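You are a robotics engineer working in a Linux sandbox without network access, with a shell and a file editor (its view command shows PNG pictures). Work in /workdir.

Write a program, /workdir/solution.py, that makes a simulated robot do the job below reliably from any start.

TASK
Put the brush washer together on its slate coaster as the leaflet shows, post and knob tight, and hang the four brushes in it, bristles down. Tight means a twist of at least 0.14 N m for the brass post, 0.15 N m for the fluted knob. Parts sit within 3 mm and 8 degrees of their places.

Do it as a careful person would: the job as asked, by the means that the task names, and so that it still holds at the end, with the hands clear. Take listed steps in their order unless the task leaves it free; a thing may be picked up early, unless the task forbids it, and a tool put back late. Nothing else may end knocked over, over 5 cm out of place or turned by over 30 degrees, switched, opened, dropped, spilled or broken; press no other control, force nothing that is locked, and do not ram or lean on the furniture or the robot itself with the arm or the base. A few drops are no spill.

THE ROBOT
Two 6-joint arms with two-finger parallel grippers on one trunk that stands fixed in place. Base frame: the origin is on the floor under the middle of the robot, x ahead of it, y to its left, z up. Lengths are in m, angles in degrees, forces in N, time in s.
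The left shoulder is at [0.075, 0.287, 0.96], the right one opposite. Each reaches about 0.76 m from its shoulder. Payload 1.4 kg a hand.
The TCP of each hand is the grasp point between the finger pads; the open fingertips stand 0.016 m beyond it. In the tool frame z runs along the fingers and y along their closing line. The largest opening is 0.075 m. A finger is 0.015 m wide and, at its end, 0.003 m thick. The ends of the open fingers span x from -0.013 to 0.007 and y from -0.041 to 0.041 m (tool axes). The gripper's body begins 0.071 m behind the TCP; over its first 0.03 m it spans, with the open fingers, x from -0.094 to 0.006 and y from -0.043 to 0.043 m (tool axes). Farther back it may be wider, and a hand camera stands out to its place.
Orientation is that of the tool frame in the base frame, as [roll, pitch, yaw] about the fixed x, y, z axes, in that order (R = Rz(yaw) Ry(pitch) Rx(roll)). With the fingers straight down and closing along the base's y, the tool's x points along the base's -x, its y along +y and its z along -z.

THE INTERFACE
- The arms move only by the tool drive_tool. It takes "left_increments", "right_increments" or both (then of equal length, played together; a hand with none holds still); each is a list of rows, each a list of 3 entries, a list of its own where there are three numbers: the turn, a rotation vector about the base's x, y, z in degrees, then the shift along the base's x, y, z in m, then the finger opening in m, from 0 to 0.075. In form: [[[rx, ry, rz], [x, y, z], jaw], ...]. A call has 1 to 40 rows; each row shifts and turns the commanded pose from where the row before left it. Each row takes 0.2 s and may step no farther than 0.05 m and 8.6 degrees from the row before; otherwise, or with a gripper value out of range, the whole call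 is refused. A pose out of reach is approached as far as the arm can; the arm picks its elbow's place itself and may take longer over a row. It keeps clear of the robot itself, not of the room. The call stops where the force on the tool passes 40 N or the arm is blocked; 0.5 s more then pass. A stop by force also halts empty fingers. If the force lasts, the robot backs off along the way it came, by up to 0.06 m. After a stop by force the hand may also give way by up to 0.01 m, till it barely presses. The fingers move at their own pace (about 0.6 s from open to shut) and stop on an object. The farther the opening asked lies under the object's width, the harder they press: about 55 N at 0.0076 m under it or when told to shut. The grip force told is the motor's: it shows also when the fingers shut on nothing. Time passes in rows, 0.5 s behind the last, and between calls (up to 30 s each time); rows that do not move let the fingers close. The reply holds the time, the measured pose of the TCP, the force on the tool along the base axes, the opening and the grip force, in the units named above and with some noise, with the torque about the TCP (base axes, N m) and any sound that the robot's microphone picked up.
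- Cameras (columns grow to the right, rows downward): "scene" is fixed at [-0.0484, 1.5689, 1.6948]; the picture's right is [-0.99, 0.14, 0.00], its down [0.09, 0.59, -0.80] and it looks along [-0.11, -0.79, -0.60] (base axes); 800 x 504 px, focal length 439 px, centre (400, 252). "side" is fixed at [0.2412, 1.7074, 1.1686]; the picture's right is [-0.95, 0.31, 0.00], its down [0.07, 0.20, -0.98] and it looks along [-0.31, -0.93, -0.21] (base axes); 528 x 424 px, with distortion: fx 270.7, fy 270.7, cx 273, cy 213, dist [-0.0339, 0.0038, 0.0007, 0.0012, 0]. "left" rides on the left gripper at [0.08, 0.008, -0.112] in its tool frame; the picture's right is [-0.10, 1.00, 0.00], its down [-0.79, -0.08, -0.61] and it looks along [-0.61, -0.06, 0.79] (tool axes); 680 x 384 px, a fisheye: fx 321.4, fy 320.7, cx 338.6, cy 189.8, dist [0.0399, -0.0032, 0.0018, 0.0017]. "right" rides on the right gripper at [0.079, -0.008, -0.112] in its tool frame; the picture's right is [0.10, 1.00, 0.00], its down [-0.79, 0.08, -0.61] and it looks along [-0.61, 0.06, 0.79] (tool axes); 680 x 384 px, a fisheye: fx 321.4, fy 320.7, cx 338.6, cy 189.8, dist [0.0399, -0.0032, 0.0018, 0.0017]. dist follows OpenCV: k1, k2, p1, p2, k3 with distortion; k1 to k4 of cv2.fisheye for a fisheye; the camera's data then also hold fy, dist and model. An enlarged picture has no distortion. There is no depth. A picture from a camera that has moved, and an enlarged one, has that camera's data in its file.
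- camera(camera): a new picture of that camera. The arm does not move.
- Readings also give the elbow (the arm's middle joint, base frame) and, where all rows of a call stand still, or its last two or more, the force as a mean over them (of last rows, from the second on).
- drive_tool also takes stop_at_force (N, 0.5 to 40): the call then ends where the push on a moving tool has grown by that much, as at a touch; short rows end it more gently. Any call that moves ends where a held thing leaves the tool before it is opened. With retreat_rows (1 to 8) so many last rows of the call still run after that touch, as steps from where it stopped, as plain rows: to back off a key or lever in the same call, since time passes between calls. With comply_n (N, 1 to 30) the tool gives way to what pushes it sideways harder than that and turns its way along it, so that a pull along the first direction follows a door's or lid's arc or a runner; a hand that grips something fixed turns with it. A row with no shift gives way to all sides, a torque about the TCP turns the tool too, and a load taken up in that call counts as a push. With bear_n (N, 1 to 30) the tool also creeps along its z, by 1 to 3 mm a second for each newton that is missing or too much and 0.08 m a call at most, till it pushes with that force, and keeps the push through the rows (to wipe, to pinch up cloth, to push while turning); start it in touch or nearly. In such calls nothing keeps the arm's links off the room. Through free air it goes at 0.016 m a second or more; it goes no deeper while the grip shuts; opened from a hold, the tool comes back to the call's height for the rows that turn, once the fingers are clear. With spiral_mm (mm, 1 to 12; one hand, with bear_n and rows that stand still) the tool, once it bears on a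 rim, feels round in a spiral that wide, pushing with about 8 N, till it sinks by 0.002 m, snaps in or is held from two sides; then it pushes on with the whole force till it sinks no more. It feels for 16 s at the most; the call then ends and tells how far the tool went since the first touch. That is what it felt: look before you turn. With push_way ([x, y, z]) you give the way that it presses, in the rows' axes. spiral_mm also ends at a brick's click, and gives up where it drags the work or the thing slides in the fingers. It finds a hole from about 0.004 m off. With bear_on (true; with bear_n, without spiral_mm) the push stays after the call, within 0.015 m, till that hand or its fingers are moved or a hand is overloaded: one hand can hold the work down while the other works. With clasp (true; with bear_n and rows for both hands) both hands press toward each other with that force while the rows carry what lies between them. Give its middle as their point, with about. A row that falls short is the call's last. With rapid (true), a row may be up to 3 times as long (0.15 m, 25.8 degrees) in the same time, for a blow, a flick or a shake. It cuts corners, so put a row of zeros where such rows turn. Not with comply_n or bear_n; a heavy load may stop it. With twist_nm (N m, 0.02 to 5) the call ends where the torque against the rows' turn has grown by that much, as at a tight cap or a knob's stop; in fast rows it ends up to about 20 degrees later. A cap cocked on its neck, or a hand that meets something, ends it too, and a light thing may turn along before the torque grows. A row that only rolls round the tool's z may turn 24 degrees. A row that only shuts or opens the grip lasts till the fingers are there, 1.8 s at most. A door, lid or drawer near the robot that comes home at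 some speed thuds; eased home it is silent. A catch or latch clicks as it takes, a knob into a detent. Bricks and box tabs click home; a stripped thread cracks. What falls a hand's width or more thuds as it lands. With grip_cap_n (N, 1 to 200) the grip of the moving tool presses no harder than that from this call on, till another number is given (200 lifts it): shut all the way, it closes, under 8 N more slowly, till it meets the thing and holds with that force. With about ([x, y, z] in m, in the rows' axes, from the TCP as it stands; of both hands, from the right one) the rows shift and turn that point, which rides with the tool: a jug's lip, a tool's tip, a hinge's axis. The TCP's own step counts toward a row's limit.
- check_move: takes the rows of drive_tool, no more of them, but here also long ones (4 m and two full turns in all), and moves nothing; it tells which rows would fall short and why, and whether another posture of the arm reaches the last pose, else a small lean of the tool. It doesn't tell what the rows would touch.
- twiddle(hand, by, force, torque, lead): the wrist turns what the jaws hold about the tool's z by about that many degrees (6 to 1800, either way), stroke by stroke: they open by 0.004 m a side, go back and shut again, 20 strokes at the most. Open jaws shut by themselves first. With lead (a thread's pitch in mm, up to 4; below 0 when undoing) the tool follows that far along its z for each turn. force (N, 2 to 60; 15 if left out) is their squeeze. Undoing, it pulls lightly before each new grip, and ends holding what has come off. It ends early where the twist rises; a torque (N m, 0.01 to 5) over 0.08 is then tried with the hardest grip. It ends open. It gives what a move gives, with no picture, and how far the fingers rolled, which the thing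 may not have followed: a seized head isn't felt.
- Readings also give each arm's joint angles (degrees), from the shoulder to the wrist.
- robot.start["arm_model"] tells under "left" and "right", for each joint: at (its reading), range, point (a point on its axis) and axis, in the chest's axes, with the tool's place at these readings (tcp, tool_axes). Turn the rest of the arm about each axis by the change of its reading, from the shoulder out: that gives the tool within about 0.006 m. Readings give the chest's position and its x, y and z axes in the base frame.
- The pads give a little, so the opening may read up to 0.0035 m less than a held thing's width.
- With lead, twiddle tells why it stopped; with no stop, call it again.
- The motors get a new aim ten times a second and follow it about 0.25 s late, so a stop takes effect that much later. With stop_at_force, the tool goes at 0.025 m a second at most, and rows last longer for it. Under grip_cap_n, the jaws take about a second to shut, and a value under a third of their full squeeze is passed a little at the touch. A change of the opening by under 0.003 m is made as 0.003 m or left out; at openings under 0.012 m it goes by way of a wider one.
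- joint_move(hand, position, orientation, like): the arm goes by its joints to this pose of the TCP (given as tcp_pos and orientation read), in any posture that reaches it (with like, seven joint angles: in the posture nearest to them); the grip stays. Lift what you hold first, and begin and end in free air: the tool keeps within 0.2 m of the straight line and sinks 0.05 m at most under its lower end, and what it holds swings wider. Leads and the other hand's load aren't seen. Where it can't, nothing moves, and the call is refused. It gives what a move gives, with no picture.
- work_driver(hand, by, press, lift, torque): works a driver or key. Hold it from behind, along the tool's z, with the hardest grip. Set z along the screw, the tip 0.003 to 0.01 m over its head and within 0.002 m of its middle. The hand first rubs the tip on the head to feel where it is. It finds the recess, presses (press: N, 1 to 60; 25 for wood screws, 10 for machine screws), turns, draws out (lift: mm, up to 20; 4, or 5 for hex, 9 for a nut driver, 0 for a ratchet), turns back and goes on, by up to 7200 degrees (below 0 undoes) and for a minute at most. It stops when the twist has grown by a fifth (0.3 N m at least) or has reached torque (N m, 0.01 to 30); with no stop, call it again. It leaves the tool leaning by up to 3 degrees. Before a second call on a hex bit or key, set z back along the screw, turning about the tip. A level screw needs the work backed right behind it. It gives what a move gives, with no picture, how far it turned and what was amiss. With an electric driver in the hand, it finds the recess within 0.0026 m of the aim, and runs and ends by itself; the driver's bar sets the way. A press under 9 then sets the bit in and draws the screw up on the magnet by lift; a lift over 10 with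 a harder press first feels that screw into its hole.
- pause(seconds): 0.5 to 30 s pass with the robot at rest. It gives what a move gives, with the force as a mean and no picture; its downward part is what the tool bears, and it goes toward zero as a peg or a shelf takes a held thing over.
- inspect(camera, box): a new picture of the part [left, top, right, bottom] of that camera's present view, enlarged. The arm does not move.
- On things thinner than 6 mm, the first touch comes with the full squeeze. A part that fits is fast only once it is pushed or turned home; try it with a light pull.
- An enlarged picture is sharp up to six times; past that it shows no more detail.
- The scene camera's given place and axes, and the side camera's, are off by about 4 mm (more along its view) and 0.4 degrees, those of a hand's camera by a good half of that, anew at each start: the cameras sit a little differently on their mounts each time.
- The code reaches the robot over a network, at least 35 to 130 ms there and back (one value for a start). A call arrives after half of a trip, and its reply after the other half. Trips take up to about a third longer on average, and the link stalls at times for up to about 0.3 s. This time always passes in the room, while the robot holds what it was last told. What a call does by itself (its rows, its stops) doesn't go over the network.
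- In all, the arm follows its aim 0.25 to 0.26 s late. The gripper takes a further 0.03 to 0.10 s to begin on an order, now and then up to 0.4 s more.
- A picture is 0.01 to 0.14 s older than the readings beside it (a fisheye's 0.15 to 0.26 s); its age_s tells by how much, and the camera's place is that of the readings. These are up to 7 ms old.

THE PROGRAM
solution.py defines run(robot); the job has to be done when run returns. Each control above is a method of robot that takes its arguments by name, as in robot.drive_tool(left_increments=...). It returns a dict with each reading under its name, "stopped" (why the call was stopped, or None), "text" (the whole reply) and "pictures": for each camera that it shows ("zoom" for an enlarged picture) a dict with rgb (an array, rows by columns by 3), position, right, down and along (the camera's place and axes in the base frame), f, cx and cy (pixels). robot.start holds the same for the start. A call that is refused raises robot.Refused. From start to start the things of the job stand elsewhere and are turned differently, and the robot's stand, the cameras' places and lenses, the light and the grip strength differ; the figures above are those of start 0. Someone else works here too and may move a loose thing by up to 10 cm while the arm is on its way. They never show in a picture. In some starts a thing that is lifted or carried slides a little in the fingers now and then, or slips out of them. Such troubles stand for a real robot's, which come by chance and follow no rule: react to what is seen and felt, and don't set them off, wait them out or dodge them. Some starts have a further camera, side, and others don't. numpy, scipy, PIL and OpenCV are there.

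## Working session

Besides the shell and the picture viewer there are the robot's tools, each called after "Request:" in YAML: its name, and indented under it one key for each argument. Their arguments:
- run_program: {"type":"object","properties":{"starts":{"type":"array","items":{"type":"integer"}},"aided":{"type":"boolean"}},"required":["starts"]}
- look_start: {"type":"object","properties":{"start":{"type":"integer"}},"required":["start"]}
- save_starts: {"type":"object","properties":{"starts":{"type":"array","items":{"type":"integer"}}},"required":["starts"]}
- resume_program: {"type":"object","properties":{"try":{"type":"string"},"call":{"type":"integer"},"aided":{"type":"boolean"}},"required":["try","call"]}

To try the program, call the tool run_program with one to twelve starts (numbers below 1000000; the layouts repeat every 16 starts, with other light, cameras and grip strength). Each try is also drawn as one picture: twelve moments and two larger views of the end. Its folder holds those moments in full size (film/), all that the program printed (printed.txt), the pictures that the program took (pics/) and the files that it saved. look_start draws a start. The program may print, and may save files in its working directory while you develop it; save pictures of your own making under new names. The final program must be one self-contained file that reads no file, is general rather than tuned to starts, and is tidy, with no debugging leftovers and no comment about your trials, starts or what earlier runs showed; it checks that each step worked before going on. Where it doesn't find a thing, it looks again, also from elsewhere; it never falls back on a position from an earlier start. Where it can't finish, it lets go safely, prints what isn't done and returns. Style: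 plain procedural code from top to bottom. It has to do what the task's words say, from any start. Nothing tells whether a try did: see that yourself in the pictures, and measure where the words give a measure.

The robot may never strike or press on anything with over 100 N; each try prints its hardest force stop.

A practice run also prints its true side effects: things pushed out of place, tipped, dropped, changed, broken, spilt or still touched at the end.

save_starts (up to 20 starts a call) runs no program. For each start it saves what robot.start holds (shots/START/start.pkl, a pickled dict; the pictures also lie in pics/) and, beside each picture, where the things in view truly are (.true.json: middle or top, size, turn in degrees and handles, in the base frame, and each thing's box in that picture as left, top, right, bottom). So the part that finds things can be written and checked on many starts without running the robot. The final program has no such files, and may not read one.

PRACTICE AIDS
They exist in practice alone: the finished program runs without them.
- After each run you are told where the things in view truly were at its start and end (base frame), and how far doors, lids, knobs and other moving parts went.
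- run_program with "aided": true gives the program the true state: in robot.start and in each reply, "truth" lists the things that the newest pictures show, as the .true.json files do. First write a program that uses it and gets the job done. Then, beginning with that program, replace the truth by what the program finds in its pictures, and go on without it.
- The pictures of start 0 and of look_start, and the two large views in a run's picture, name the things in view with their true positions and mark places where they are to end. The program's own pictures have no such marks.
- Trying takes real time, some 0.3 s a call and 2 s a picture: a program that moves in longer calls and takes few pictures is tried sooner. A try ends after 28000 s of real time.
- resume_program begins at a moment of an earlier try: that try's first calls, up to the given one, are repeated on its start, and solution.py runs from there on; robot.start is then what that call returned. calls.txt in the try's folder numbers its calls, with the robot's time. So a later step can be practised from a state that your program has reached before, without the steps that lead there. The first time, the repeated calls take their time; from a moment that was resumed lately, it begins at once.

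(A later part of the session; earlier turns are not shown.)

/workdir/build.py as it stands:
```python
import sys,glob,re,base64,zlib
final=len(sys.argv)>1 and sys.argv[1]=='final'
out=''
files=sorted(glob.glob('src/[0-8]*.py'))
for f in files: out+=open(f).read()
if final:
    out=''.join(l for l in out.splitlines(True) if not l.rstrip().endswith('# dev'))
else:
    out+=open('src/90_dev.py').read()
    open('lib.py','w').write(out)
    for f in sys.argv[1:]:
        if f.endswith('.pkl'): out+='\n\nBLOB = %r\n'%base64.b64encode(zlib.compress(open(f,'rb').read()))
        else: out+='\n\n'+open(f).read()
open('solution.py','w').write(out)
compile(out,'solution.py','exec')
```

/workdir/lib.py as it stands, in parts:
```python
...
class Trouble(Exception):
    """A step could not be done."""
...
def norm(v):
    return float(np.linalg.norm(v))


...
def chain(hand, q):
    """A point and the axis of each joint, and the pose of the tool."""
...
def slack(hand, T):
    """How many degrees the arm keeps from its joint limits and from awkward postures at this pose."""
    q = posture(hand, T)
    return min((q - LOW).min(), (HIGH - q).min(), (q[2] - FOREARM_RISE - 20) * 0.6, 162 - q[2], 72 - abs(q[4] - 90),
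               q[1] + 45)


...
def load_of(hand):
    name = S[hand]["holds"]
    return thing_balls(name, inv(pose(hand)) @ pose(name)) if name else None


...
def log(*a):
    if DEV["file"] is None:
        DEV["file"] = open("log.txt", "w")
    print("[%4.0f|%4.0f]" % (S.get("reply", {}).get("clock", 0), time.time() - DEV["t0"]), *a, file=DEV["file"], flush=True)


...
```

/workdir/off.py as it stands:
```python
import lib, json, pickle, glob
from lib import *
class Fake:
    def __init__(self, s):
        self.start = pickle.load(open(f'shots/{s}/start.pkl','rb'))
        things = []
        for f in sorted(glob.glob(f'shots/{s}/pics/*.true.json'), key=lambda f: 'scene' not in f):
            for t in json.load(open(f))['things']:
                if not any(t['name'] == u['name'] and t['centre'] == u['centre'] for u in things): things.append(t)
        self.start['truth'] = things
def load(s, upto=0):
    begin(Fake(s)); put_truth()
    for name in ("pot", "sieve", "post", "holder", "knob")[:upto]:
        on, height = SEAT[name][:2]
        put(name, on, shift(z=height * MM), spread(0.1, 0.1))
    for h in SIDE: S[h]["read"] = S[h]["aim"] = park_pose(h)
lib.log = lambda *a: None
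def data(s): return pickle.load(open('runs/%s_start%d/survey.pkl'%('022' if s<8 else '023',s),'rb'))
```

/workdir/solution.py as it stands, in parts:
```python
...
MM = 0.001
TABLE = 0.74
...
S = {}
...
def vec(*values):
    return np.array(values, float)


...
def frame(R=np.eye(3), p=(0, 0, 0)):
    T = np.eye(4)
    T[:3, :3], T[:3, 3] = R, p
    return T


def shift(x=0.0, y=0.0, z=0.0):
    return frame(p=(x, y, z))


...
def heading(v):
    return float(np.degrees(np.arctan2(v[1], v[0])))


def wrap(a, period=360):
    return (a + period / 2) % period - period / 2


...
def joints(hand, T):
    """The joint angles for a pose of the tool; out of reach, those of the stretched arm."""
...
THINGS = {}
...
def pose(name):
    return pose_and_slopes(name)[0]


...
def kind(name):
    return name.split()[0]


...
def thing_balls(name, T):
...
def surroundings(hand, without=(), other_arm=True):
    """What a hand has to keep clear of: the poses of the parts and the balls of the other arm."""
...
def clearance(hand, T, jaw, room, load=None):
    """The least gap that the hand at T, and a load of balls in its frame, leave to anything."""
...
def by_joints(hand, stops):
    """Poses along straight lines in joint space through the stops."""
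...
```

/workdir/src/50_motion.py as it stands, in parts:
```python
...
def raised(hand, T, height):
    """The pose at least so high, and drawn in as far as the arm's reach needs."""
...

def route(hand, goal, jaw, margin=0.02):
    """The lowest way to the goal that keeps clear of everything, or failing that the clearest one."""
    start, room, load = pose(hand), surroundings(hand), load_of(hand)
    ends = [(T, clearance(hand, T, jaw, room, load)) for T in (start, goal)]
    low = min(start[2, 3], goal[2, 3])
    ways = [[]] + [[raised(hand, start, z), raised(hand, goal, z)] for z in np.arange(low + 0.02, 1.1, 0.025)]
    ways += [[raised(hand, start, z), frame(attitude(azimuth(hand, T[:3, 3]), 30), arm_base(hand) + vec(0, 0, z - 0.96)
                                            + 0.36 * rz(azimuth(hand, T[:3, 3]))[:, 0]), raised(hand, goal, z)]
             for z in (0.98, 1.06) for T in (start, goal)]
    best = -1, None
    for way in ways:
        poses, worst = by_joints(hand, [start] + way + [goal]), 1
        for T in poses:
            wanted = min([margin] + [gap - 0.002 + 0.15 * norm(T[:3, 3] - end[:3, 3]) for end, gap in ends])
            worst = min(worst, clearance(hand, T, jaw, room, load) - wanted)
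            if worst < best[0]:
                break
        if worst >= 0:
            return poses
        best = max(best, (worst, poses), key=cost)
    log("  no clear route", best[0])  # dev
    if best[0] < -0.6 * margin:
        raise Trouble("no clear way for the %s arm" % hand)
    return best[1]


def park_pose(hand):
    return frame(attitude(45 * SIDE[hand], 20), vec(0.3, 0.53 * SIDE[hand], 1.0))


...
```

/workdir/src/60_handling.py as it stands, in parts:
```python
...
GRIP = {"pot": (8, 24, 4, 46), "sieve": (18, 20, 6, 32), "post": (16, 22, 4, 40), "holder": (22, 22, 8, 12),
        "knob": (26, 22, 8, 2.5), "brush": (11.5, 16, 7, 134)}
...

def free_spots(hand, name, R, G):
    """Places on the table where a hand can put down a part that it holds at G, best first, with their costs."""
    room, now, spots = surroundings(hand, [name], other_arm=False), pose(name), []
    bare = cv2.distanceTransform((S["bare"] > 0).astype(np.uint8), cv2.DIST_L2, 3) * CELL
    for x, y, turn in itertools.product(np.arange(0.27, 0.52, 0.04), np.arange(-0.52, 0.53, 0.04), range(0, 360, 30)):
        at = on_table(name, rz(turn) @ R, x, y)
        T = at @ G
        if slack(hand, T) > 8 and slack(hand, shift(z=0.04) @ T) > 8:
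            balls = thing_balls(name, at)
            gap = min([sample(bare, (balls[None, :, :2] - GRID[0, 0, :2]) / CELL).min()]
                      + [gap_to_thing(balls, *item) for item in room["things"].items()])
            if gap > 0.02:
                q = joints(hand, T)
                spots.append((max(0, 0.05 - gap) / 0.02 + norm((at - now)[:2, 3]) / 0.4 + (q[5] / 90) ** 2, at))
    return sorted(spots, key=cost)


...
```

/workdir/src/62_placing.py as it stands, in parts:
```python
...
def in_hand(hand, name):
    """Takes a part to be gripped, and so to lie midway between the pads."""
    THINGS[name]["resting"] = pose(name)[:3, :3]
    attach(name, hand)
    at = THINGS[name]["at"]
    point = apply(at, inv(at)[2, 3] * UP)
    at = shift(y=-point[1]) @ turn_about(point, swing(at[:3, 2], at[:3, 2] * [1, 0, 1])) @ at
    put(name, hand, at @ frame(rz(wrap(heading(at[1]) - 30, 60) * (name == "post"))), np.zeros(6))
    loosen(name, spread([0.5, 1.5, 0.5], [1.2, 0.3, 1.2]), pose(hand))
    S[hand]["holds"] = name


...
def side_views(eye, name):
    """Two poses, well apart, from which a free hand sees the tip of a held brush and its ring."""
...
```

```bash
cd /workdir; for s in 0 2 3; do echo "=== $s"; grep -n "post" runs/026_start$s/log.txt | head -40 | cut -c1-220; done
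```

```text
=== 0
15:[   8|  33]   fit009 left x3.0 sur 0 post 0.87/203 d4.3mm 0.1deg
16:[   8|  33]          truth: post [  1. -10.  -0.] z746 tilt 0/0 yaw -87.0
17:[   8|  33] found post [599.57 266.36 745.31] [0. 0. 1.]
125:[  94| 233] plan post (np.float64(0.7461149850062734), 'left', 25, 330) (np.float64(0.7461149850062734), 'left', 25, 330)
126:[ 100| 241]   fit046 left x3.5 sur 4 post 0.90/412 d4.7mm 0.5deg
127:[ 100| 241]          truth: post [-0. -6.  1.] z746 tilt 0/0 yaw -87.0
128:[ 102| 244]   fit047 left x2.9 sur 0 post 0.87/452 d0.6mm 0.1deg
129:[ 102| 244]          truth: post [-0. -7.  1.] z746 tilt 0/0 yaw -87.0
130:[ 106| 248] gripped post 0.0148 [ 0.09  0.09 -0.21 -0.43 -0.13  0.39]
131:[ 108| 252]   case007 ['post'] ['0.47 s2', '0.50 s3', '0.41 s10', '0.39 s13', '0.47 s2', '0.44 s3']
132:[ 108| 252]   fit048 left x2.4 sur 3 post 0.50/412 d3.5mm 4.4deg
133:[ 108| 253]   case008 ['post'] ['0.47 s1', '0.38 s4', '0.37 s15', '0.34 s24', '0.47 s2', '0.48 s1']
134:[ 108| 253]   fit049 left x2.4 sur 1 post 0.48/400 d1.1mm 0.8deg
135:[ 108| 256]   case009 ['post'] ['0.49 s1', '0.49 s4', '0.50 s12', '0.39 s17', '0.48 s1', '0.51 s3']
136:[ 108| 256]   fit050 left x1.6 sur 3 post 0.51/273 d2.8mm 1.9deg
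137:[ 108| 256]   case010 ['post'] ['0.47 s1', '0.52 s6', '0.45 s10', '0.32 s14', '0.48 s1', '0.52 s4']
138:[ 108| 257]   fit051 left x1.6 sur 4 post 0.52/266 d3.9mm 1.9deg
139:[ 108| 257] TROUBLE post the post is not in the hand as it should be
141:[ 117| 270]   case011 ['post'] ['0.56 s2', '0.57 s4', '0.50 s8', '0.38 s13', '0.55 s4', '0.52 s3']
142:[ 117| 270]   fit052 left x1.4 sur 4 post 0.57/272 d3.4mm 8.6deg
143:[ 117| 271]   case012 ['post'] ['0.55 s2', '0.52 s3', '0.50 s8', '0.38 s17', '0.55 s4', '0.41 s8']
144:[ 117| 271]   fit053 left x1.4 sur 2 post 0.55/292 d2.8mm 5.1deg
145:[ 117| 271]          truth: post [-4. -5.  1.] z824 tilt 7/2 yaw -104.0
146:[ 117| 274]   case013 ['post', 'pot', 'coaster'] ['0.49/0.87/0.82 s4', '0.48/0.87/0.82 s6', '0.53/0.87/0.82 s9', '0.49/0.87/0.82 s4', '0.47/0.87/0.82 s4', '0.48/0.87/0.82 s4']
147:[ 117| 274]   fit054 left x1.8 sur 9 post 0.53/323 d1.0mm 0.6deg | pot 0.87/646 d0.9mm 0.1deg | coaster 0.82/356 d0.8mm 0.1deg
148:[ 117| 275]   case014 ['post', 'pot', 'coaster'] ['0.52/0.87/0.82 s5', '0.55/0.87/0.82 s5', '0.48/0.87/0.82 s3', '0.50/0.86/0.82 s5', '0.49/0.86/0.82 s5', '0.51/0.86/0.82 s5']
149:[ 117| 275]   fit055 left x1.8 sur 5 post 0.55/321 d1.4mm 3.3deg | pot 0.87/640 d0.9mm 0.1deg | coaster 0.82/357 d0.8mm 0.1deg
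150:[ 117| 275]          truth: post [-4. -6.  1.] z824 tilt 10/2 yaw -104.0 | pot [-5. -3.  0.] z756 tilt 0/0 yaw -64.0 | coaster [-5. -4.  0.] z740 tilt 0/0 yaw 1.0
153:[ 121| 284]   case015 ['post', 'pot', 'coaster'] ['0.47/0.87/0.83 s2', '0.49/0.87/0.83 s1', '0.49/0.87/0.83 s2', '0.47/0.87/0.83 s2', '0.47/0.87/0.83 s2', '0.47/0.86/0.83 s2']
154:[ 121| 284]   fit056 left x1.8 sur 2 post 0.49/326 d0.2mm 0.1deg | pot 0.87/679 d1.1mm 0.1deg | coaster 0.83/252 d1.2mm 0.1deg
155:[ 121| 285]   case016 ['post', 'pot', 'coaster'] ['0.52/0.87/0.83 s5', '0.43/0.88/0.83 s12', '0.50/0.87/0.83 s4', '0.51/0.87/0.83 s5', '0.51/0.87/0.83 s6', '0.51/0.87/0.83 s6']
156:[ 121| 285]   fit057 left x1.8 sur 5 post 0.51/336 d4.4mm 7.1deg | pot 0.87/686 d1.1mm 0.1deg | coaster 0.83/251 d1.2mm 0.1deg
159:[ 121| 285] TROUBLE post the post is not to be seen over its place
161:[ 127| 297]   case017 ['post'] ['0.49 s4', '0.45 s2', '0.44 s7', '0.46 s4', '0.45 s4', '0.47 s4']
162:[ 127| 297]   fit059 left x1.9 sur 4 post 0.49/346 d4.1mm 6.5deg
163:[ 127| 298]   case018 ['post'] ['0.49 s3', '0.46 s3', '0.34 s16', '0.43 s2', '0.48 s3', '0.47 s2']
164:[ 127| 298]   fit060 left x1.9 sur 3 post 0.49/348 d4.1mm 6.7deg
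165:[ 127| 301]   case019 ['post'] ['0.51 s6', '0.37 s8', '0.45 s21', '0.38 s20', '0.48 s5', '0.48 s2']
166:[ 127| 302]   fit061 left x1.4 sur 6 post 0.51/263 d6.5mm 5.3deg
167:[ 127| 302]   case020 ['post'] ['0.52 s6', '0.46 s5', '0.46 s16', '0.35 s15', '0.45 s6', '0.52 s6']
=== 2
47:[  28| 112]   fit021 left x4.5 sur 1 post 0.83/357 d3.6mm 0.4deg
48:[  28| 112]          truth: post [ 6. -0.  3.] z746 tilt 0/0 yaw -62.0
49:[  28| 112] found post [438.42 396.75 748.48] [-0.01 -0.    1.  ]
57:[  44| 134]   fit027 right x1.0 sur 6 coaster 0.84/487 d1.2mm 0.1deg | sieve 0.88/145 d1.3mm 0.1deg | post 0.78/65 d2.0mm 0.2deg | holder 0.42/95 d2.3mm 0.1deg | knob 0.50/63 d0.9mm 0.1deg | brush 1 0.79/152 d0.6mm 0.
58:[  44| 134]   fit028 right x1.0 sur 5 coaster 0.83/487 d1.2mm 0.1deg | sieve 0.86/145 d1.3mm 0.1deg | post 0.78/65 d1.9mm 0.1deg | knob 0.50/63 d0.9mm 0.1deg | brush 1 0.80/152 d0.6mm 0.2deg | brush 2 0.79/123 d0.6mm 
59:[  44| 134]   fit029 right x1.0 sur 5 coaster 0.83/487 d1.2mm 0.1deg | sieve 0.86/145 d1.3mm 0.1deg | post 0.78/65 d1.9mm 0.1deg | brush 1 0.79/152 d0.6mm 0.2deg | brush 2 0.80/123 d0.7mm 0.2deg | brush 3 0.82/99 d0.7
60:[  44| 134]          truth: coaster [6. 1. 0.] z740 tilt 0/0 yaw 74.0 | sieve [6. 1. 0.] z740 tilt 0/0 yaw -73.0 | post [7. 1. 2.] z746 tilt 0/0 yaw -62.0 | brush 1 [ 5. -1. -1.] z753 tilt 90/90 yaw -85.0 | brush 2 [ 
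62:[  48| 141]   fit031 left x1.0 sur 4 coaster 0.75/159 d2.2mm 0.2deg | sieve 0.74/193 d1.9mm 0.2deg | post 0.64/132 d2.1mm 0.3deg | holder 0.77/243 d2.5mm 0.2deg | knob 0.80/50 d2.6mm 0.2deg
63:[  48| 141]          truth: coaster [6. 1. 0.] z740 tilt 0/0 yaw 74.0 | sieve [6. 1. 0.] z740 tilt 0/0 yaw -73.0 | post [6. 1. 2.] z746 tilt 0/0 yaw -62.0 | holder [ 8.  3. -0.] z740 tilt 0/0 yaw -95.0 | knob [6. 1. 0
68:[  55| 156]   fit035 left x1.0 sur 2 coaster 0.83/439 d3.1mm 0.2deg | sieve 0.82/192 d2.9mm 0.2deg | post 0.58/54 d3.1mm 0.2deg | knob 0.64/56 d3.4mm 0.2deg
69:[  55| 156]          truth: coaster [5. 1. 0.] z740 tilt 0/0 yaw 74.0 | sieve [6. 2. 0.] z740 tilt 0/0 yaw -73.0 | post [5. 2. 2.] z746 tilt 0/0 yaw -62.0 | knob [6. 1. 0.] z740 tilt 0/0 yaw 1.0
80:[  71| 182]   fit043 left x1.0 sur 7 coaster 0.86/322 d3.3mm 0.3deg | sieve 0.73/154 d3.5mm 0.3deg | post 0.68/90 d3.0mm 0.3deg | holder 0.71/216 d2.1mm 0.3deg | knob 0.69/42 d3.8mm 0.3deg
81:[  71| 182]          truth: coaster [6. 2. 0.] z740 tilt 0/0 yaw 74.0 | sieve [6. 3. 0.] z740 tilt 0/0 yaw -73.0 | post [6. 3. 2.] z746 tilt 0/0 yaw -62.0 | holder [7. 4. 0.] z740 tilt 0/0 yaw -95.0 | knob [7. 2. 0.] 
154:[ 122| 288] plan post (np.float64(0.6095370574779048), 'left', 20, 330) (np.float64(0.6095370574779048), 'left', 20, 330)
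155:[ 128| 296]   fit066 left x3.9 sur 1 post 0.89/426 d0.6mm 0.2deg
156:[ 128| 296]          truth: post [4. 3. 2.] z746 tilt 0/0 yaw -62.0
157:[ 129| 299]   fit067 left x3.1 sur 4 post 0.92/456 d2.0mm 0.2deg
158:[ 129| 299]          truth: post [5. 3. 2.] z746 tilt 0/0 yaw -62.0
159:[ 133| 304] gripped post 0.015 [-0.17  0.26  0.04  0.3  -0.18  0.43]
160:[ 135| 309]   case009 ['post'] ['0.58 s1', '0.46 s3', '0.41 s5', '0.36 s20', '0.59 s2', '0.59 s2']
161:[ 135| 309]   fit068 left x2.5 sur 2 post 0.59/389 d1.3mm 0.7deg
162:[ 135| 309]   case010 ['post'] ['0.58 s1', '0.47 s2', '0.49 s25', '0.40 s15', '0.59 s2', '0.36 s10']
163:[ 135| 309]   fit069 left x2.5 sur 2 post 0.59/388 d1.4mm 0.7deg
164:[ 135| 310]          truth: post [5. 4. 2.] z779 tilt 0/1 yaw -62.0
165:[ 140| 319]   case011 ['post'] ['0.55 s1', '0.52 s4', '0.56 s1', '0.44 s9', '0.55 s1', '0.46 s7']
166:[ 140| 319]   fit070 left x2.6 sur 1 post 0.56/400 d1.0mm 0.8deg
167:[ 140| 320]   case012 ['post'] ['0.56 s1', '0.56 s1', '0.36 s7', '0.36 s6', '0.55 s1', '0.55 s1']
168:[ 140| 320]   fit071 left x2.6 sur 1 post 0.56/400 d1.0mm 0.8deg
169:[ 140| 320]          truth: post [5. 2. 0.] z833 tilt 2/1 yaw -106.0
170:[ 140| 323]   case013 ['post', 'pot', 'coaster'] ['0.62/0.93/0.87 s2', '0.62/0.93/0.87 s2', '0.63/0.93/0.87 s2', '0.62/0.93/0.87 s2', '0.61/0.93/0.87 s1', '0.62/0.92/0.87 s2']
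171:[ 140| 323]   fit072 left x1.9 sur 2 post 0.63/335 d0.2mm 0.2deg | pot 0.93/666 d0.4mm 0.1deg | coaster 0.87/384 d0.5mm 0.1deg
172:[ 140| 324]   case014 ['post', 'pot', 'coaster'] ['0.61/0.93/0.87 s1', '0.62/0.93/0.87 s1', '0.40/0.93/0.87 s12', '0.51/0.92/0.87 s1', '0.59/0.92/0.87 s1', '0.56/0.93/0.87 s1']
173:[ 140| 324]   fit073 left x1.9 sur 1 post 0.62/330 d0.4mm 0.5deg | pot 0.93/666 d0.4mm 0.1deg | coaster 0.87/384 d0.5mm 0.1deg
174:[ 140| 324]          truth: post [5. 2. 0.] z833 tilt 2/1 yaw -106.0 | pot [6. 2. 0.] z756 tilt 0/0 yaw 98.0 | coaster [6. 2. 0.] z740 tilt 0/0 yaw 74.0
177:[ 145| 335]   case015 ['post', 'pot', 'coaster'] ['0.63/0.93/0.86 s2', '0.62/0.93/0.86 s2', '0.63/0.93/0.86 s2', '0.62/0.93/0.86 s2', '0.63/0.93/0.86 s3', '0.63/0.93/0.87 s2']
178:[ 145| 335]   fit074 left x1.9 sur 2 post 0.63/330 d0.2mm 0.3deg | pot 0.93/669 d0.8mm 0.1deg | coaster 0.87/421 d0.7mm 0.0deg
179:[ 145| 336]   case016 ['post', 'pot', 'coaster'] ['0.63/0.93/0.86 s1', '0.63/0.93/0.86 s1', '0.41/0.92/0.86 s11', '0.63/0.93/0.86 s1', '0.63/0.93/0.86 s1', '0.65/0.92/0.87 s2']
180:[ 145| 336]   fit075 left x1.9 sur 2 post 0.65/326 d1.4mm 1.7deg | pot 0.92/675 d0.8mm 0.1deg | coaster 0.87/421 d0.7mm 0.0deg
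181:[ 145| 336]          truth: post [5. 2. 1.] z818 tilt 2/1 yaw -105.0 | pot [6. 2. 0.] z756 tilt 0/0 yaw 98.0 | coaster [6. 2. 0.] z740 tilt 0/0 yaw 74.0
184:[ 149| 343]   case017 ['post', 'pot', 'coaster'] ['0.65/0.91/0.84 s1', '0.64/0.91/0.84 s1', '0.64/0.91/0.84 s2', '0.63/0.42/0.49 s43', '0.65/0.91/0.84 s1', '0.64/0.91/0.84 s2']
=== 3
84:[  60| 186]   case025 ['post'] ['0.38 s7', '0.26 s4', '0.31 s22', '0.32 s3', '0.29 s9', '0.29 s5']
85:[  60| 187]   case026 ['post'] ['0.38 s7', '0.26 s4', '0.31 s22', '0.32 s3', '0.29 s9', '0.29 s5']
86:[  60| 187]   fit037 right x3.2 sur 7 post 0.38/151 d14.9mm 9.2deg
96:[  73| 207]   fit044 left x2.1 sur 1 post 0.87/203 d5.0mm 0.5deg
97:[  73| 207]          truth: post [-10.   2.   3.] z746 tilt 0/0 yaw -90.0
98:[  73| 207] found post [330.64 285.98 748.73] [-0.01 -0.01  1.  ]
194:[ 152| 372] plan post (np.float64(0.6837115380987742), 'left', 15, 330) (np.float64(0.6837115380987742), 'left', 15, 330)
195:[ 157| 378]   fit073 left x4.0 sur 4 post 0.88/430 d2.1mm 0.4deg
196:[ 157| 378]          truth: post [-9.  2.  2.] z746 tilt 0/0 yaw -90.0
197:[ 159| 381]   fit074 left x3.1 sur 3 post 0.93/476 d1.0mm 0.2deg
198:[ 159| 381]          truth: post [-9.  2.  1.] z746 tilt 0/0 yaw -90.0
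199:[ 161| 383] gripped post 0.015 [ 0.15  0.05 -0.    0.88 -0.7   1.38]
200:[ 162| 387]   case027 ['post'] ['0.60 s2', '0.60 s2', '0.49 s4', '0.37 s15', '0.58 s3', '0.55 s1']
201:[ 162| 387]   fit075 left x2.6 sur 2 post 0.60/391 d1.4mm 0.6deg
202:[ 162| 388]   case028 ['post'] ['0.60 s2', '0.58 s2', '0.42 s21', '0.49 s9', '0.60 s2', '0.54 s1']
203:[ 162| 388]   fit076 left x2.6 sur 2 post 0.60/388 d1.3mm 1.0deg
204:[ 162| 388]          truth: post [-9.  2.  1.] z780 tilt 1/1 yaw -90.0
205:[ 167| 396]   case029 ['post'] ['0.54 s3', '0.53 s3', '0.48 s5', '0.48 s28', '0.56 s4', '0.55 s4']
206:[ 167| 396]   fit077 left x2.6 sur 4 post 0.56/399 d0.6mm 0.8deg
207:[ 167| 397]   case030 ['post'] ['0.54 s3', '0.56 s3', '0.32 s34', '0.45 s16', '0.56 s3', '0.55 s3']
208:[ 167| 397]   fit078 left x2.6 sur 3 post 0.56/399 d0.6mm 0.7deg
209:[ 167| 397]          truth: post [-8.  3.  1.] z831 tilt 1/1 yaw -121.0
210:[ 167| 402]   case031 ['post', 'pot', 'coaster'] ['0.57/0.91/0.85 s4', '0.58/0.91/0.85 s4', '0.57/0.91/0.85 s4', '0.58/0.91/0.85 s4', '0.58/0.91/0.85 s4', '0.58/0.91/0.86 s4']
211:[ 167| 402]   fit079 left x2.0 sur 4 post 0.58/335 d0.2mm 0.2deg | pot 0.91/671 d1.0mm 0.2deg | coaster 0.86/356 d1.0mm 0.1deg
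212:[ 167| 404]   case032 ['post', 'pot', 'coaster'] ['0.60/0.91/0.85 s3', '0.59/0.91/0.85 s3', '0.42/0.91/0.85 s17', '0.46/0.91/0.85 s11', '0.59/0.91/0.85 s3', '0.59/0.91/0.85 s4']
213:[ 167| 404]   fit080 left x2.0 sur 3 post 0.60/332 d0.7mm 0.9deg | pot 0.91/671 d1.0mm 0.2deg | coaster 0.85/356 d1.0mm 0.1deg
214:[ 167| 404]          truth: post [-9.  3.  1.] z831 tilt 1/1 yaw -121.0 | pot [-7.  1.  0.] z756 tilt 0/0 yaw 102.0 | coaster [-8.  1.  0.] z740 tilt 0/0 yaw 83.0
217:[ 172| 413]   case033 ['post', 'pot', 'coaster'] ['0.61/0.92/0.83 s2', '0.61/0.92/0.83 s2', '0.61/0.92/0.83 s2', '0.61/0.20/0.47 s30', '0.61/0.92/0.83 s2', '0.61/0.92/0.83 s2']
218:[ 172| 413]   fit081 left x2.0 sur 2 post 0.61/332 d0.1mm 0.1deg | pot 0.92/681 d0.3mm 0.0deg | coaster 0.83/407 d0.3mm 0.0deg
219:[ 172| 416]   case034 ['post', 'pot', 'coaster'] ['0.61/0.92/0.83 s2', '0.61/0.92/0.83 s2', '0.50/0.93/0.83 s3', '0.44/0.19/0.47 s34', '0.63/0.92/0.83 s2', '0.54/0.92/0.83 s8']
220:[ 172| 416]   fit082 left x2.0 sur 2 post 0.63/332 d0.6mm 0.8deg | pot 0.92/686 d0.3mm 0.1deg | coaster 0.83/407 d0.3mm 0.0deg
221:[ 172| 416]          truth: post [-9.  3.  1.] z817 tilt 1/1 yaw -121.0 | pot [-7.  1.  0.] z756 tilt 0/0 yaw 102.0 | coaster [-8.  1.  0.] z740 tilt 0/0 yaw 83.0
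224:[ 175| 425]   case035 ['post', 'pot', 'coaster'] ['0.62/0.93/0.84 s2', '0.63/0.93/0.84 s2', '0.62/0.93/0.84 s2', '0.62/0.74/0.47 s74', '0.63/0.93/0.84 s2', '0.62/0.94/0.84 s2']
225:[ 175| 425]   fit083 left x2.0 sur 2 post 0.63/334 d0.2mm 0.2deg | pot 0.93/675 d0.4mm 0.1deg | coaster 0.84/469 d0.4mm 0.0deg
226:[ 175| 427]   case036 ['post', 'pot', 'coaster'] ['0.66/0.93/0.84 s2', '0.64/0.93/0.84 s3', '0.38/0.94/0.84 s25', '0.49/0.91/0.46 s44', '0.65/0.93/0.84 s3', '0.64/0.93/0.84 s2']
227:[ 175| 427]   fit084 left x2.0 sur 2 post 0.66/333 d0.2mm 0.2deg | pot 0.93/675 d0.4mm 0.1deg | coaster 0.84/471 d0.4mm 0.0deg
228:[ 175| 427]          truth: post [-9.  2.  1.] z811 tilt 0/2 yaw -121.0 | pot [-7.  1.  0.] z756 tilt 0/0 yaw 102.0 | coaster [-8.  1.  0.] z740 tilt 0/0 yaw 83.0
231:[ 179| 435]   case037 ['post', 'pot', 'coaster'] ['0.59/0.93/0.83 s29', '0.59/0.93/0.83 s29', '0.60/0.36/0.88 s69', '0.60/0.93/0.84 s29', '0.59/0.93/0.51 s54', '0.59/0.93/0.83 s29']
232:[ 179| 435]   fit085 left x2.0 sur 29 post 0.60/333 d0.4mm 0.3deg | pot 0.93/659 d1.0mm 0.5deg | coaster 0.84/526 d0.8mm 0.3deg
233:[ 179| 437]   case038 ['post', 'pot', 'coaster'] ['0.59/0.93/0.83 s28', '0.60/0.93/0.83 s28', '0.59/0.36/0.88 s67', '0.51/0.93/0.84 s42', '0.59/0.93/0.52 s53', '0.59/0.93/0.83 s28']
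```

```bash
cd /workdir; cat mont.py; python3 mont.py 2 600 0 runs/026_start2/fit067.jpg runs/026_start2/fit068.jpg; grep -h "gripped" runs/02[3-6]*/log.txt | awk '{print $(NF>0?0:0)}' | sed -E 's/.*gripped ([a-z]+)( [1-4])? ([0-9.]+).*/\1 \3/' | sort | uniq -c | head -50
```

```text
import sys
from PIL import Image,ImageDraw
def mont(files,cols,w,out='m.png',rot=0):
    ims=[Image.open(f).convert('RGB') for f in files]
    ims=[im.resize((w,int(im.height*w/im.width)),Image.LANCZOS).rotate(rot) for im in ims]
    hs=[max(im.height for im in ims[i:i+cols]) for i in range(0,len(ims),cols)]
    W=Image.new('RGB',(cols*w,sum(hs)))
    for i,im in enumerate(ims):
        ImageDraw.Draw(im).text((3,3),files[i].split('/')[-1],fill=(255,255,0))
        W.paste(im,(i%cols*w,sum(hs[:i//cols])))
    W.save(out)
if __name__=='__main__':
    mont(sys.argv[4:],int(sys.argv[1]),int(sys.argv[2]),rot=int(sys.argv[3]))
      2 brush 0.0099
      1 brush 0.0101
      3 brush 0.0102
      1 holder 0.0211
      1 holder 0.0214
      1 holder 0.0216
      1 holder 0.0218
      1 knob 0.0245
      1 knob 0.0252
      1 knob 0.0256
      1 knob 0.0257
      1 post 0.0147
      1 post 0.0148
      2 post 0.0149
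      3 post 0.015
      1 post 0.0151
      1 pot 0.0069
      5 pot 0.007
      2 pot 0.0071
      1 sieve 0.0166
      1 sieve 0.0171
      2 sieve 0.0172
      1 sieve 0.0173
      1 sieve 0.0174
      2 sieve 0.0177
      1 sieve 0.0178
```

View /workdir/m.png

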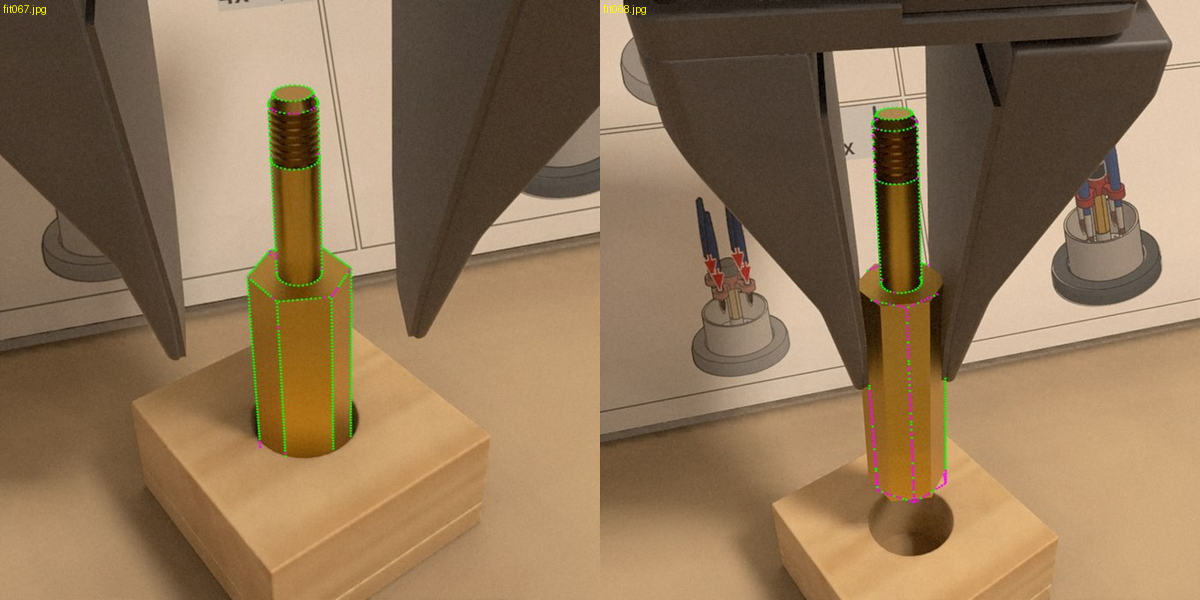

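```bash
cd /workdir; ./sm 026 110 | grep -v "^Traceback\|File \|^  " | head -90; ./lg 026_start5 "truth:| fit| case" 200 | tail -60 | head -42
```

```text
== 026_start0 [ 165| 396] 44 cases
[ 108| 257] TROUBLE post the post is not in the hand as it should be
[ 121| 285] TROUBLE post the post is not to be seen over its place
[ 127| 302] TROUBLE post the post is not in the hand as it should be
[ 133| 316] TROUBLE post the post is not to be seen over its place
[ 140| 332] TROUBLE post the post is not in the hand as it should be
[ 151| 361] TROUBLE post the post is not to be seen over its place
[ 157| 381] TROUBLE post the post is not to be seen over its place
[ 165| 396] TROUBLE post the post is not in the hand as it should be
NameError: name 'on_table' is not defined. Did you mean: 'off_table'?
== 026_start2 [ 936|1624] 108 cases
[ 161| 385] TROUBLE post the post does not sit in its place
[ 228| 501] TROUBLE post the post is not where it was
[ 345| 688] TROUBLE post the post is not where it was
[ 416| 804] TROUBLE post the post is not where it was
[ 525| 988] TROUBLE post the post is not where it was
[ 653|1203] TROUBLE post the post is not where it was
[ 773|1398] TROUBLE post the post is not where it was
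[ 936|1624] TROUBLE post could not find the post
Stopped, as I gave up on the post. Not done: post, holder, knob, brush 1, brush 2, brush 3, brush 4.
== 026_start3 [ 260| 576] 48 cases
[ 187| 458] TROUBLE post the post does not sit in its place
[ 199| 476] TROUBLE post the post is not to be seen on its thread
NameError: name 'on_table' is not defined. Did you mean: 'off_table'?
== 026_start5 [ 670|1353] 38 cases
[ 137| 347] TROUBLE post the post is not to be seen on its thread
[ 153| 373] TROUBLE post the post is not to be seen on its thread
[ 621|1254] TROUBLE brush 2 no clear way for the left arm
[ 628|1268] TROUBLE brush 2 no clear way for the left arm
[ 635|1283] TROUBLE brush 2 no clear way for the left arm
[ 642|1299] TROUBLE brush 2 no clear way for the left arm
[ 649|1313] TROUBLE brush 2 no clear way for the left arm
[ 656|1327] TROUBLE brush 2 no clear way for the left arm
[ 663|1340] TROUBLE brush 2 no clear way for the left arm
[ 670|1353] TROUBLE brush 2 no clear way for the left arm
NameError: name 'on_table' is not defined. Did you mean: 'off_table'?
== 026_start7 [ 884|1708] 26 cases
[ 180| 414] TROUBLE post the post is not to be seen on its thread
[ 818|1576] TROUBLE brush 4 no clear way for the left arm
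[ 824|1587] TROUBLE brush 4 no clear way for the left arm
[ 832|1600] TROUBLE brush 4 no clear way for the left arm
[ 838|1614] TROUBLE brush 4 no clear way for the left arm
[ 845|1626] TROUBLE brush 4 no clear way for the left arm
[ 852|1640] TROUBLE brush 4 no clear way for the left arm
[ 858|1652] TROUBLE brush 4 no clear way for the left arm
The brush washer is together and the four brushes hang in it.
== 026_start10 [ 656|1314] 28 cases
[  90| 212] TROUBLE sieve stopped in row 1 (left hand): the held thing left the tool; the commanded pose is no
[ 184| 419] TROUBLE post the post is not to be seen on its thread
[ 202| 444] TROUBLE post the post is not to be seen on its thread
NameError: name 'on_table' is not defined. Did you mean: 'off_table'?
== 026_start13 [ 216| 539] 68 cases
NameError: name 'on_table' is not defined. Did you mean: 'off_table'?
== 026_start14 [ 586|1212] 34 cases
[ 171| 422] TROUBLE post the post is not to be seen on its thread
NameError: name 'on_table' is not defined. Did you mean: 'off_table'?
[ 586|1186] step 88.0 [-0.98 0.13 88.76] 0.3 lag [-0.58 1.45 -1.13] [0.0, -0.1, 0.6]
[ 586|1187] step 84.0 [-1.22 0.9 85.25] 0.4 lag [-0.16 0.23 -2.29] [0.6, 0.2, 2.0]
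[ 588|1190] step 81.0 [ 0.19 0.16 82.12] 0.3 lag [-0.49 0.33 -3.35] [1.1, -0.9, 1.2]
[ 588|1191] step 79.0 [-0.08 -0.76 78.76] 0.2 lag [-0.13 0.82 -3.07] [0.0, 0.2, 1.4]
[ 590|1194] step 71.5 [ 0.13 -0.11 70.7 ] 0.3 lag [-0.33 1.33 -1.99] [-5.0, -3.4, 1.7]
[ 590|1196] lowered 71.5 [ 0.5 70.63 0.2 ]
[ 591|1198] step 49.0 [ 1.68 0.23 48.03] 0.4 lag [-1.46 2.34 -0.52] [0.5, 1.9, 2.7]
[ 591|1200] lowered 49.0 [ 1.91 47.01 0.28]
[ 592|1202] step 26.5 [-0.39 1.13 25.37] 0.3 lag [-2.19 1.6 1.16] [0.2, -1.1, 1.1]
[ 592|1204] lowered 26.5 [ 2.01 24.91 0.33]
[ 594|1206] step 4.0 [0.91 0.6 6.11] 0.4 lag [-3.32 2.72 -0.56] [0.7, 0.4, 0.9]
[ 595|1208] step 4.0 [0.71 0.81 5.79] 0.6 lag [-4.09 2.81 -2.28] [0.5, -1.6, 1.4]
[ 596|1209] step 4.0 [1.87 0.34 5.55] 0.5 lag [-4.55 3.64 -3.81] [-0.9, -0.5, 3.2]
[ 596|1211] lowered 4.0 [2.19 4.93 0.47]
[ 598|1216] placed brush 1 True [ 1.58 -0.88 0.55]
[ 598|1216] CHECKPOINT brush1 clock 598.0
[ 598|1216] rings {0: (1.353), 2: (0.689), 3: (0.149)}
[ 598|1217] plan brush 2 ((1.423), 'right', 85, (-0.037)) ((1.423), 'right', 85, (-0.037))
[ 609|1231] gripped brush 2 0.009 [-0.04 -0.31 -0.01 0.01 -0.03 1.48]
[ 616|1243] views 4.2 6.9 apart 90 [0.44 0.15 0.94] [0.26 0.1 0.96]
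[ 621|1253] step 91.0 [-2.71 0.98 91.14] 0.2 lag [-0.24 1.69 -0.95] [0.6, -1.2, 0.8]
[ 621|1254] no clear route -0.022
[ 621|1254] TROUBLE brush 2 no clear way for the left arm
[ 621|1254] CHECKPOINT trouble620 clock 620.7
[ 625|1262] views 4.2 7.5 apart 90 [0.44 0.15 0.94] [0.26 0.1 0.96]
[ 628|1268] step 91.0 [-0.53 -0.2 91.2 ] 0.3 lag [ 1.61 0.34 -0.94] [0.3, -0.5, -3.5]
[ 628|1268] no clear route -0.020
[ 628|1268] TROUBLE brush 2 no clear way for the left arm
[ 628|1268] CHECKPOINT trouble627 clock 627.9
[ 632|1277] views 4.2 7.2 apart 90 [0.44 0.15 0.94] [0.26 0.1 0.96]
[ 635|1283] step 91.0 [ 0.41 -0.65 90.76] 0.1 lag [ 0.17 1.49 -2.5 ] [2.1, 2.2, 2.6]
[ 635|1283] no clear route -0.019
[ 635|1283] TROUBLE brush 2 no clear way for the left arm
[ 635|1283] CHECKPOINT trouble635 clock 635.2
[ 640|1293] views 4.2 7.5 apart 90 [0.44 0.15 0.94] [0.26 0.1 0.96]
[ 642|1299] step 91.0 [-0.05 -0.42 90.65] 0.6 lag [0.73 0.35 0.39] [-1.8, -1.0, 1.1]
[ 642|1299] no clear route -0.021
[ 642|1299] TROUBLE brush 2 no clear way for the left arm
[ 642|1299] CHECKPOINT trouble642 clock 642.3
[ 647|1307] views 4.2 7.4 apart 90 [0.44 0.15 0.94] [0.26 0.1 0.96]
[ 649|1312] step 91.0 [ 0.55 -0.39 91.67] 0.1 lag [0.04 1.24 0.06] [0.1, 1.0, 0.7]
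[ 649|1313] no clear route -0.022
```

```bash
cd /workdir; python3 - <<'E'
import re
p='src/60_handling.py'; s=open(p).read()
s=s.replace('''def free_spots(hand, name, R, G):''','''def on_table(name, R, x, y):
    """The pose of a part that rests on the table, turned so, with its grip over a point."""
    at = frame(R, vec(x, y, 0) - R[:, 2] * GRIP[kind(name)][3] * MM)
    balls = thing_balls(name, at)
    return shift(z=TABLE - (balls[:, 2] - balls[:, 3]).min()) @ at


def free_spots(hand, name, R, G):''')
open(p,'w').write(s)
p='src/62_placing.py'; s=open(p).read()
s=s.replace('''wrap(heading(at[1]) - 30, 60) * (name == "post")''','''wrap(heading(at[1]), 60) * (name == "post")''')
open(p,'w').write(s)
E
cat > names.py <<'E'
"""undefined / unused top-level names in solution.py"""
import ast, builtins, sys, symtable
src = open('solution.py').read()
top = symtable.symtable(src, 'solution.py', 'exec')
defined = {s.get_name() for s in top.get_symbols() if s.is_assigned() or s.is_imported() or s.is_namespace()} | set(dir(builtins))
used = set()
def walk(t):
    for s in t.get_symbols():
        if s.is_referenced() and (s.is_global() or t is top):
            used.add(s.get_name())
            if s.get_name() not in defined: print("UNDEFINED", s.get_name(), "in", t.get_name())
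        elif t is not top and s.is_local() and not s.is_referenced() and not s.get_name().startswith(('_', '.')) and t.get_type() == 'function' and not any(s.get_name() in [f for f in c.get_frees()] for c in t.get_children() if c.get_type() == 'function'):
            print("unused local", s.get_name(), "in", t.get_name())
    for c in t.get_children(): walk(c)
walk(top)
print("unused:", sorted(defined - used - set(dir(builtins))))
print("long lines:", [i + 1 for i, l in enumerate(src.splitlines()) if len(l) > 120 and not l.endswith('# dev')][:10])
E
python3 build.py; python3 names.py
cat > t.py <<'E'
from off import *
import time
def ck(path):
    st, th, clock = pickle.load(open(path,'rb')); S.clear(); S.update(st); THINGS.clear(); THINGS.update(th)
for path,name in (('runs/026_start5/ck_trouble620.pkl','brush 2'),('runs/026_start7/ck_trouble817.pkl','brush 4')):
    import os
    if not os.path.exists(path): path=sorted(glob.glob('runs/026_start7/ck_trouble8*'))[0]
    ck(path)
    a,b=side_views('left',name)
    print('coaster',pose('coaster')[:3,3],'right',pose('right')[:3,3],joints('right',pose('right')))
    print('now',pose('left')[:3,3],joints('left',pose('left')),'\ngoal',b[:3,3],joints('left',b))
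    room=surroundings('left')
    t=time.time()
    ps=by_joints('left',[pose('left'),b])
    print([ (int(1000*clearance('left',T,.075,room)),int(1000*clearance('left',T,.075,dict(room,arm=None)))) for T in ps], (time.time()-t)/len(ps)/2)
E
python3 t.py
```

```text
unused local V in relative
unused local viewer_slopes in relative
unused local x in turned
unused local y in turned
unused local smooth in turned
unused local shapes in joined
unused local along in nearest_edges
unused local view in scene_from
unused local margin in extent
unused local a in extent
unused local step in beads
unused local a in thing_balls
unused local without in surroundings
unused local hand in in_steps
unused local way in rests
unused local name in off_table
unused local name in give_costs
unused local rooms in give_costs
unused local push in plan_strokes
unused local room in plan_strokes
unused local name in sweep
unused local lean in sweep
unused local push in sweep
unused local word in truth
unused: ['ConvexHull', '_', 'put_truth', 'restore', 'run']
long lines: [1854, 1869, 1873, 1882, 1907, 1926, 1927, 1933, 1936]
coaster [0.39 0.07 0.74] right [0.41 0.05 1.01] [ 45.25   7.11 131.27 -42.72  90.4    0.13]
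now [0.26 0.1  0.96] [ 55.18 -25.36 135.73  30.72 113.57  26.39] 
goal [0.44 0.15 0.94] [   9.22   37.01   68.73   84.9    46.01 -105.14]
[(33, 67), (30, 67), (21, 70), (12, 74), (4, 69), (-2, 56), (-9, 44), (-18, 34), (-20, 25), (-22, 18), (-24, 13), (-25, 10), (-22, 9), (-19, 8), (-11, 11), (-5, 18), (3, 27), (9, 36), (15, 45), (26, 52), (37, 54)] 0.0012256758553641184
coaster [ 0.47 -0.03  0.74] right [ 0.43 -0.02  1.01] [ 47.08   5.03 136.05 -46.78 121.45   2.7 ]
now [0.16 0.02 1.02] [ 87.27  -4.84 104.71  68.45 133.36  72.87] 
goal [0.43 0.1  0.91] [ 12.56  18.34 112.09  21.71  34.44 -57.35]
[(21, 77), (9, 77), (1, 73), (-3, 64), (-5, 56), (-14, 49), (-31, 44), (-42, 41), (-40, 47), (-27, 55), (-22, 65), (-31, 67), (-36, 57), (-22, 51), (-16, 49), (-12, 50), (-9, 56), (1, 67), (13, 77), (32, 77), (52, 77)] 0.001058061917622884
```

```bash
cd /workdir; sed -i '/elif t is not top/,+1d' names.py; python3 - <<'E'
from off import *
for s in range(16):
    f=Fake(s)
    if s==0:
        for t in f.start['truth']: print({k:v for k,v in t.items() if k not in('box',)})
    print(s,[(t['name'][:14],t['centre'],t['yaw']) for t in f.start['truth'] if not any(w in t['name'] for w in ('coaster','pot','sieve','holder','knob','brass','wash','block'))])
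E
```

```text
{'name': 'slate coaster', 'centre': [0.388, -0.022, 0.751], 'size': [0.137, 0.137, 0.023], 'yaw': 1.0, 'tilt': 0, 'foot_top_z': [0.74, 0.763]}
{'name': 'steel rinsing pot', 'centre': [0.593, -0.163, 0.768], 'size': [0.093, 0.093, 0.056], 'yaw': -94.0, 'tilt': 0, 'foot_top_z': [0.74, 0.796]}
{'name': 'sieve plate', 'centre': [0.557, -0.002, 0.76], 'size': [0.082, 0.082, 0.04], 'yaw': 24.0, 'tilt': 0, 'foot_top_z': [0.74, 0.78]}
{'name': 'brush holder', 'centre': [0.438, 0.276, 0.751], 'size': [0.078, 0.078, 0.022], 'yaw': 58.0, 'tilt': 0, 'foot_top_z': [0.74, 0.762]}
{'name': 'wash brush', 'centre': [0.487, -0.272, 0.76], 'size': [0.013, 0.013, 0.17], 'yaw': -97.0, 'tilt': 90, 'foot_top_z': [0.753, 0.767]}
{'name': 'wash brush', 'centre': [0.482, -0.316, 0.76], 'size': [0.013, 0.013, 0.17], 'yaw': -97.0, 'tilt': 90, 'foot_top_z': [0.753, 0.767]}
{'name': 'wash brush', 'centre': [0.476, -0.36, 0.76], 'size': [0.013, 0.013, 0.17], 'yaw': -97.0, 'tilt': 90, 'foot_top_z': [0.753, 0.767]}
{'name': 'wash brush', 'centre': [0.47, -0.403, 0.76], 'size': [0.013, 0.013, 0.17], 'yaw': -97.0, 'tilt': 90, 'foot_top_z': [0.753, 0.767]}
{'name': 'brass post', 'centre': [0.599, 0.276, 0.788], 'size': [0.019, 0.019, 0.085], 'yaw': -87.0, 'tilt': 0, 'foot_top_z': [0.746, 0.831]}
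{'name': 'fluted knob', 'centre': [0.489, -0.187, 0.749], 'size': [0.027, 0.027, 0.019], 'yaw': -84.0, 'tilt': 0, 'foot_top_z': [0.74, 0.759]}
{'name': 'brush rest', 'centre': [0.479, -0.338, 0.751], 'size': [0.068, 0.16, 0.022], 'yaw': -7.0, 'tilt': 0, 'foot_top_z': [0.74, 0.762]}
0 [('brush rest', [0.479, -0.338, 0.751], -7.0)]
1 [('brush rest', [0.427, -0.178, 0.751], 5.0)]
2 [('leaflet', [0.608, 0.316, 0.873], -83.0), ('brush rest', [0.419, -0.253, 0.751], 5.0)]
3 [('brush rest', [0.425, -0.244, 0.751], -7.0)]
4 [('brush rest', [0.551, -0.176, 0.751], -2.0)]
5 [('brush rest', [0.343, -0.208, 0.751], -32.0)]
6 [('brush rest', [0.435, -0.435, 0.751], 3.0)]
7 [('brush rest', [0.419, -0.286, 0.751], 6.0)]
8 [('brush rest', [0.429, -0.173, 0.751], -17.0), ('leaflet', [0.628, 0.416, 0.873], -78.0)]
9 [('brush rest', [0.446, -0.272, 0.751], 25.0)]
10 [('brush rest', [0.487, -0.162, 0.751], -14.0)]
11 [('brush rest', [0.405, -0.287, 0.751], -15.0), ('leaflet', [0.682, 0.293, 0.873], -87.0)]
12 [('brush rest', [0.459, -0.253, 0.751], 7.0)]
13 [('brush rest', [0.389, -0.325, 0.751], -7.0)]
14 [('brush rest', [0.511, -0.213, 0.751], 21.0), ('leaflet', [0.753, 0.294, 0.873], -83.0)]
15 [('brush rest', [0.422, -0.248, 0.751], -24.0), ('leaflet', [0.652, 0.227, 0.873], -85.0)]
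```

```bash
cd /workdir; python3 - <<'E'
from off import *
print([t for t in Fake(2).start['truth'] if 'leaf' in t['name']])
print([t for t in Fake(2).start['truth'] if 'rest' in t['name']])
E
python3 - <<'E'
p='/workdir/src/50_motion.py'; s=open(p).read()
a=s.index('def route(hand, goal'); b=s.index('def park_pose')
s=s[:a]+'''def detours(hand, start, goal):
    """Stops on the way: none, then ever higher ones, then ones ever farther aside over the near part of the table."""
    yield []
    for z in np.arange(min(start[2, 3], goal[2, 3]) + 0.02, 1.1, 0.025):
        yield [raised(hand, start, z), raised(hand, goal, z)]
    ends = [[], []]
    for T, stops in zip((start, goal), ends):
        stops += [raised(hand, T, 0.93)] * int(T[2, 3] < 0.9)
    a, b = (joints(hand, ([T] + stops)[-1]) for T, stops in zip((start, goal), ends))
    for aside in np.random.default_rng(0).normal(size=(400, 6)) * np.linspace(8, 40, 400)[:, None]:
        way = [chain(hand, a + (b - a) * t + aside)[2] for t in (0.25, 0.75)]
        if all(slack(hand, T) > 4 and T[2, 3] > 0.9 and T[0, 3] < 0.5 and T[2, 2] < 0 for T in way):
            yield ends[0] + way + ends[1]


def route(hand, goal, jaw, margin=0.02):
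    """The simplest way to the goal that keeps clear of everything, or failing that the clearest one."""
    start, room, load = pose(hand), surroundings(hand), load_of(hand)
    ends = [(T, clearance(hand, T, jaw, room, load)) for T in (start, goal)]
    best = -0.6 * margin, None
    for way in detours(hand, start, goal):
        poses, worst = by_joints(hand, [start] + way + [goal]), 1
        for T in poses[::3] + poses[1::3] + poses[2::3]:
            wanted = min([margin] + [gap - 0.002 + 0.15 * norm(T[:3, 3] - end[:3, 3]) for end, gap in ends])
            worst = min(worst, clearance(hand, T, jaw, room, load) - wanted)
            if worst < best[0]:
                break
        if worst >= 0:
            return poses
        best = max(best, (worst, poses), key=cost)
    log("  no clear route", best[0])  # dev
    if best[1] is None:
        raise Trouble("no clear way for the %s arm" % hand)
    return best[1]


'''+s[b:]
open(p,'w').write(s)
E
python3 build.py
cat > t.py <<'E'
from off import *
import time
lib.log=print
def ck(path):
    st, th, clock = pickle.load(open(path,'rb')); S.clear(); S.update(st); THINGS.clear(); THINGS.update(th)
for path,name in (('runs/026_start5/ck_trouble620.pkl','brush 2'),(sorted(glob.glob('runs/026_start7/ck_trouble8*'))[0],'brush 4')):
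    ck(path)
    a,b=side_views('left',name)
    room=surroundings('left')
    t=time.time()
    ps=route('left',b,.075)
    print(time.time()-t,[int(1000*clearance('left',T,.075,room)) for T in ps])
    print(np.array([joints('left',T) for T in ps[::4]]).round())
E
python3 t.py
```

```text
[{'name': 'leaflet', 'centre': [0.608, 0.316, 0.873], 'size': [0.42, 0.193, 0.265], 'yaw': -83.0, 'tilt': 0, 'foot_top_z': [0.74, 1.005], 'box': [300, 52, 383, 135]}]
[{'name': 'brush rest', 'centre': [0.419, -0.253, 0.751], 'size': [0.068, 0.16, 0.022], 'yaw': 5.0, 'tilt': 0, 'foot_top_z': [0.74, 0.762], 'box': [429, 89, 456, 104]}]
views 4.2 8.4 apart 90 [0.44 0.15 0.94] [0.26 0.1  0.96]
0.6004765033721924 [39, 39, 42, 45, 50, 57, 54, 51, 49, 46, 42, 39, 38, 37, 39, 43, 46, 42, 37, 34, 32, 30, 26, 26, 30, 35, 35, 35, 35, 37]
[[ 52. -26. 135.  35. 108.  29.]
 [ 40. -31. 131.  51.  84.  37.]
 [ 31. -24. 121.  62.  69.  21.]
 [ 23. -12. 109.  72.  56.  -3.]
 [ 14.  -1.  97.  82.  44. -27.]
 [ 13.  11.  88.  83.  44. -51.]
 [ 11.  22.  80.  83.  45. -75.]
 [ 10.  34.  71.  85.  46. -99.]]
views 3.7 7.9 apart 75 [0.43 0.1  0.91] [0.16 0.02 1.02]
0.5034832954406738 [38, 48, 68, 77, 77, 77, 77, 77, 77, 71, 67, 63, 62, 64, 67, 73, 73, 59, 50, 41, 39, 39, 43, 52]
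[[ 82. -11. 107.  69. 130.  70.]
 [ 62. -35. 116.  71. 118.  56.]
 [ 49. -30. 117.  63. 100.  33.]
 [ 35. -26. 119.  54.  82.   9.]
 [ 24. -18. 119.  45.  65. -15.]
 [ 17.   3. 115.  32.  47. -39.]]
```

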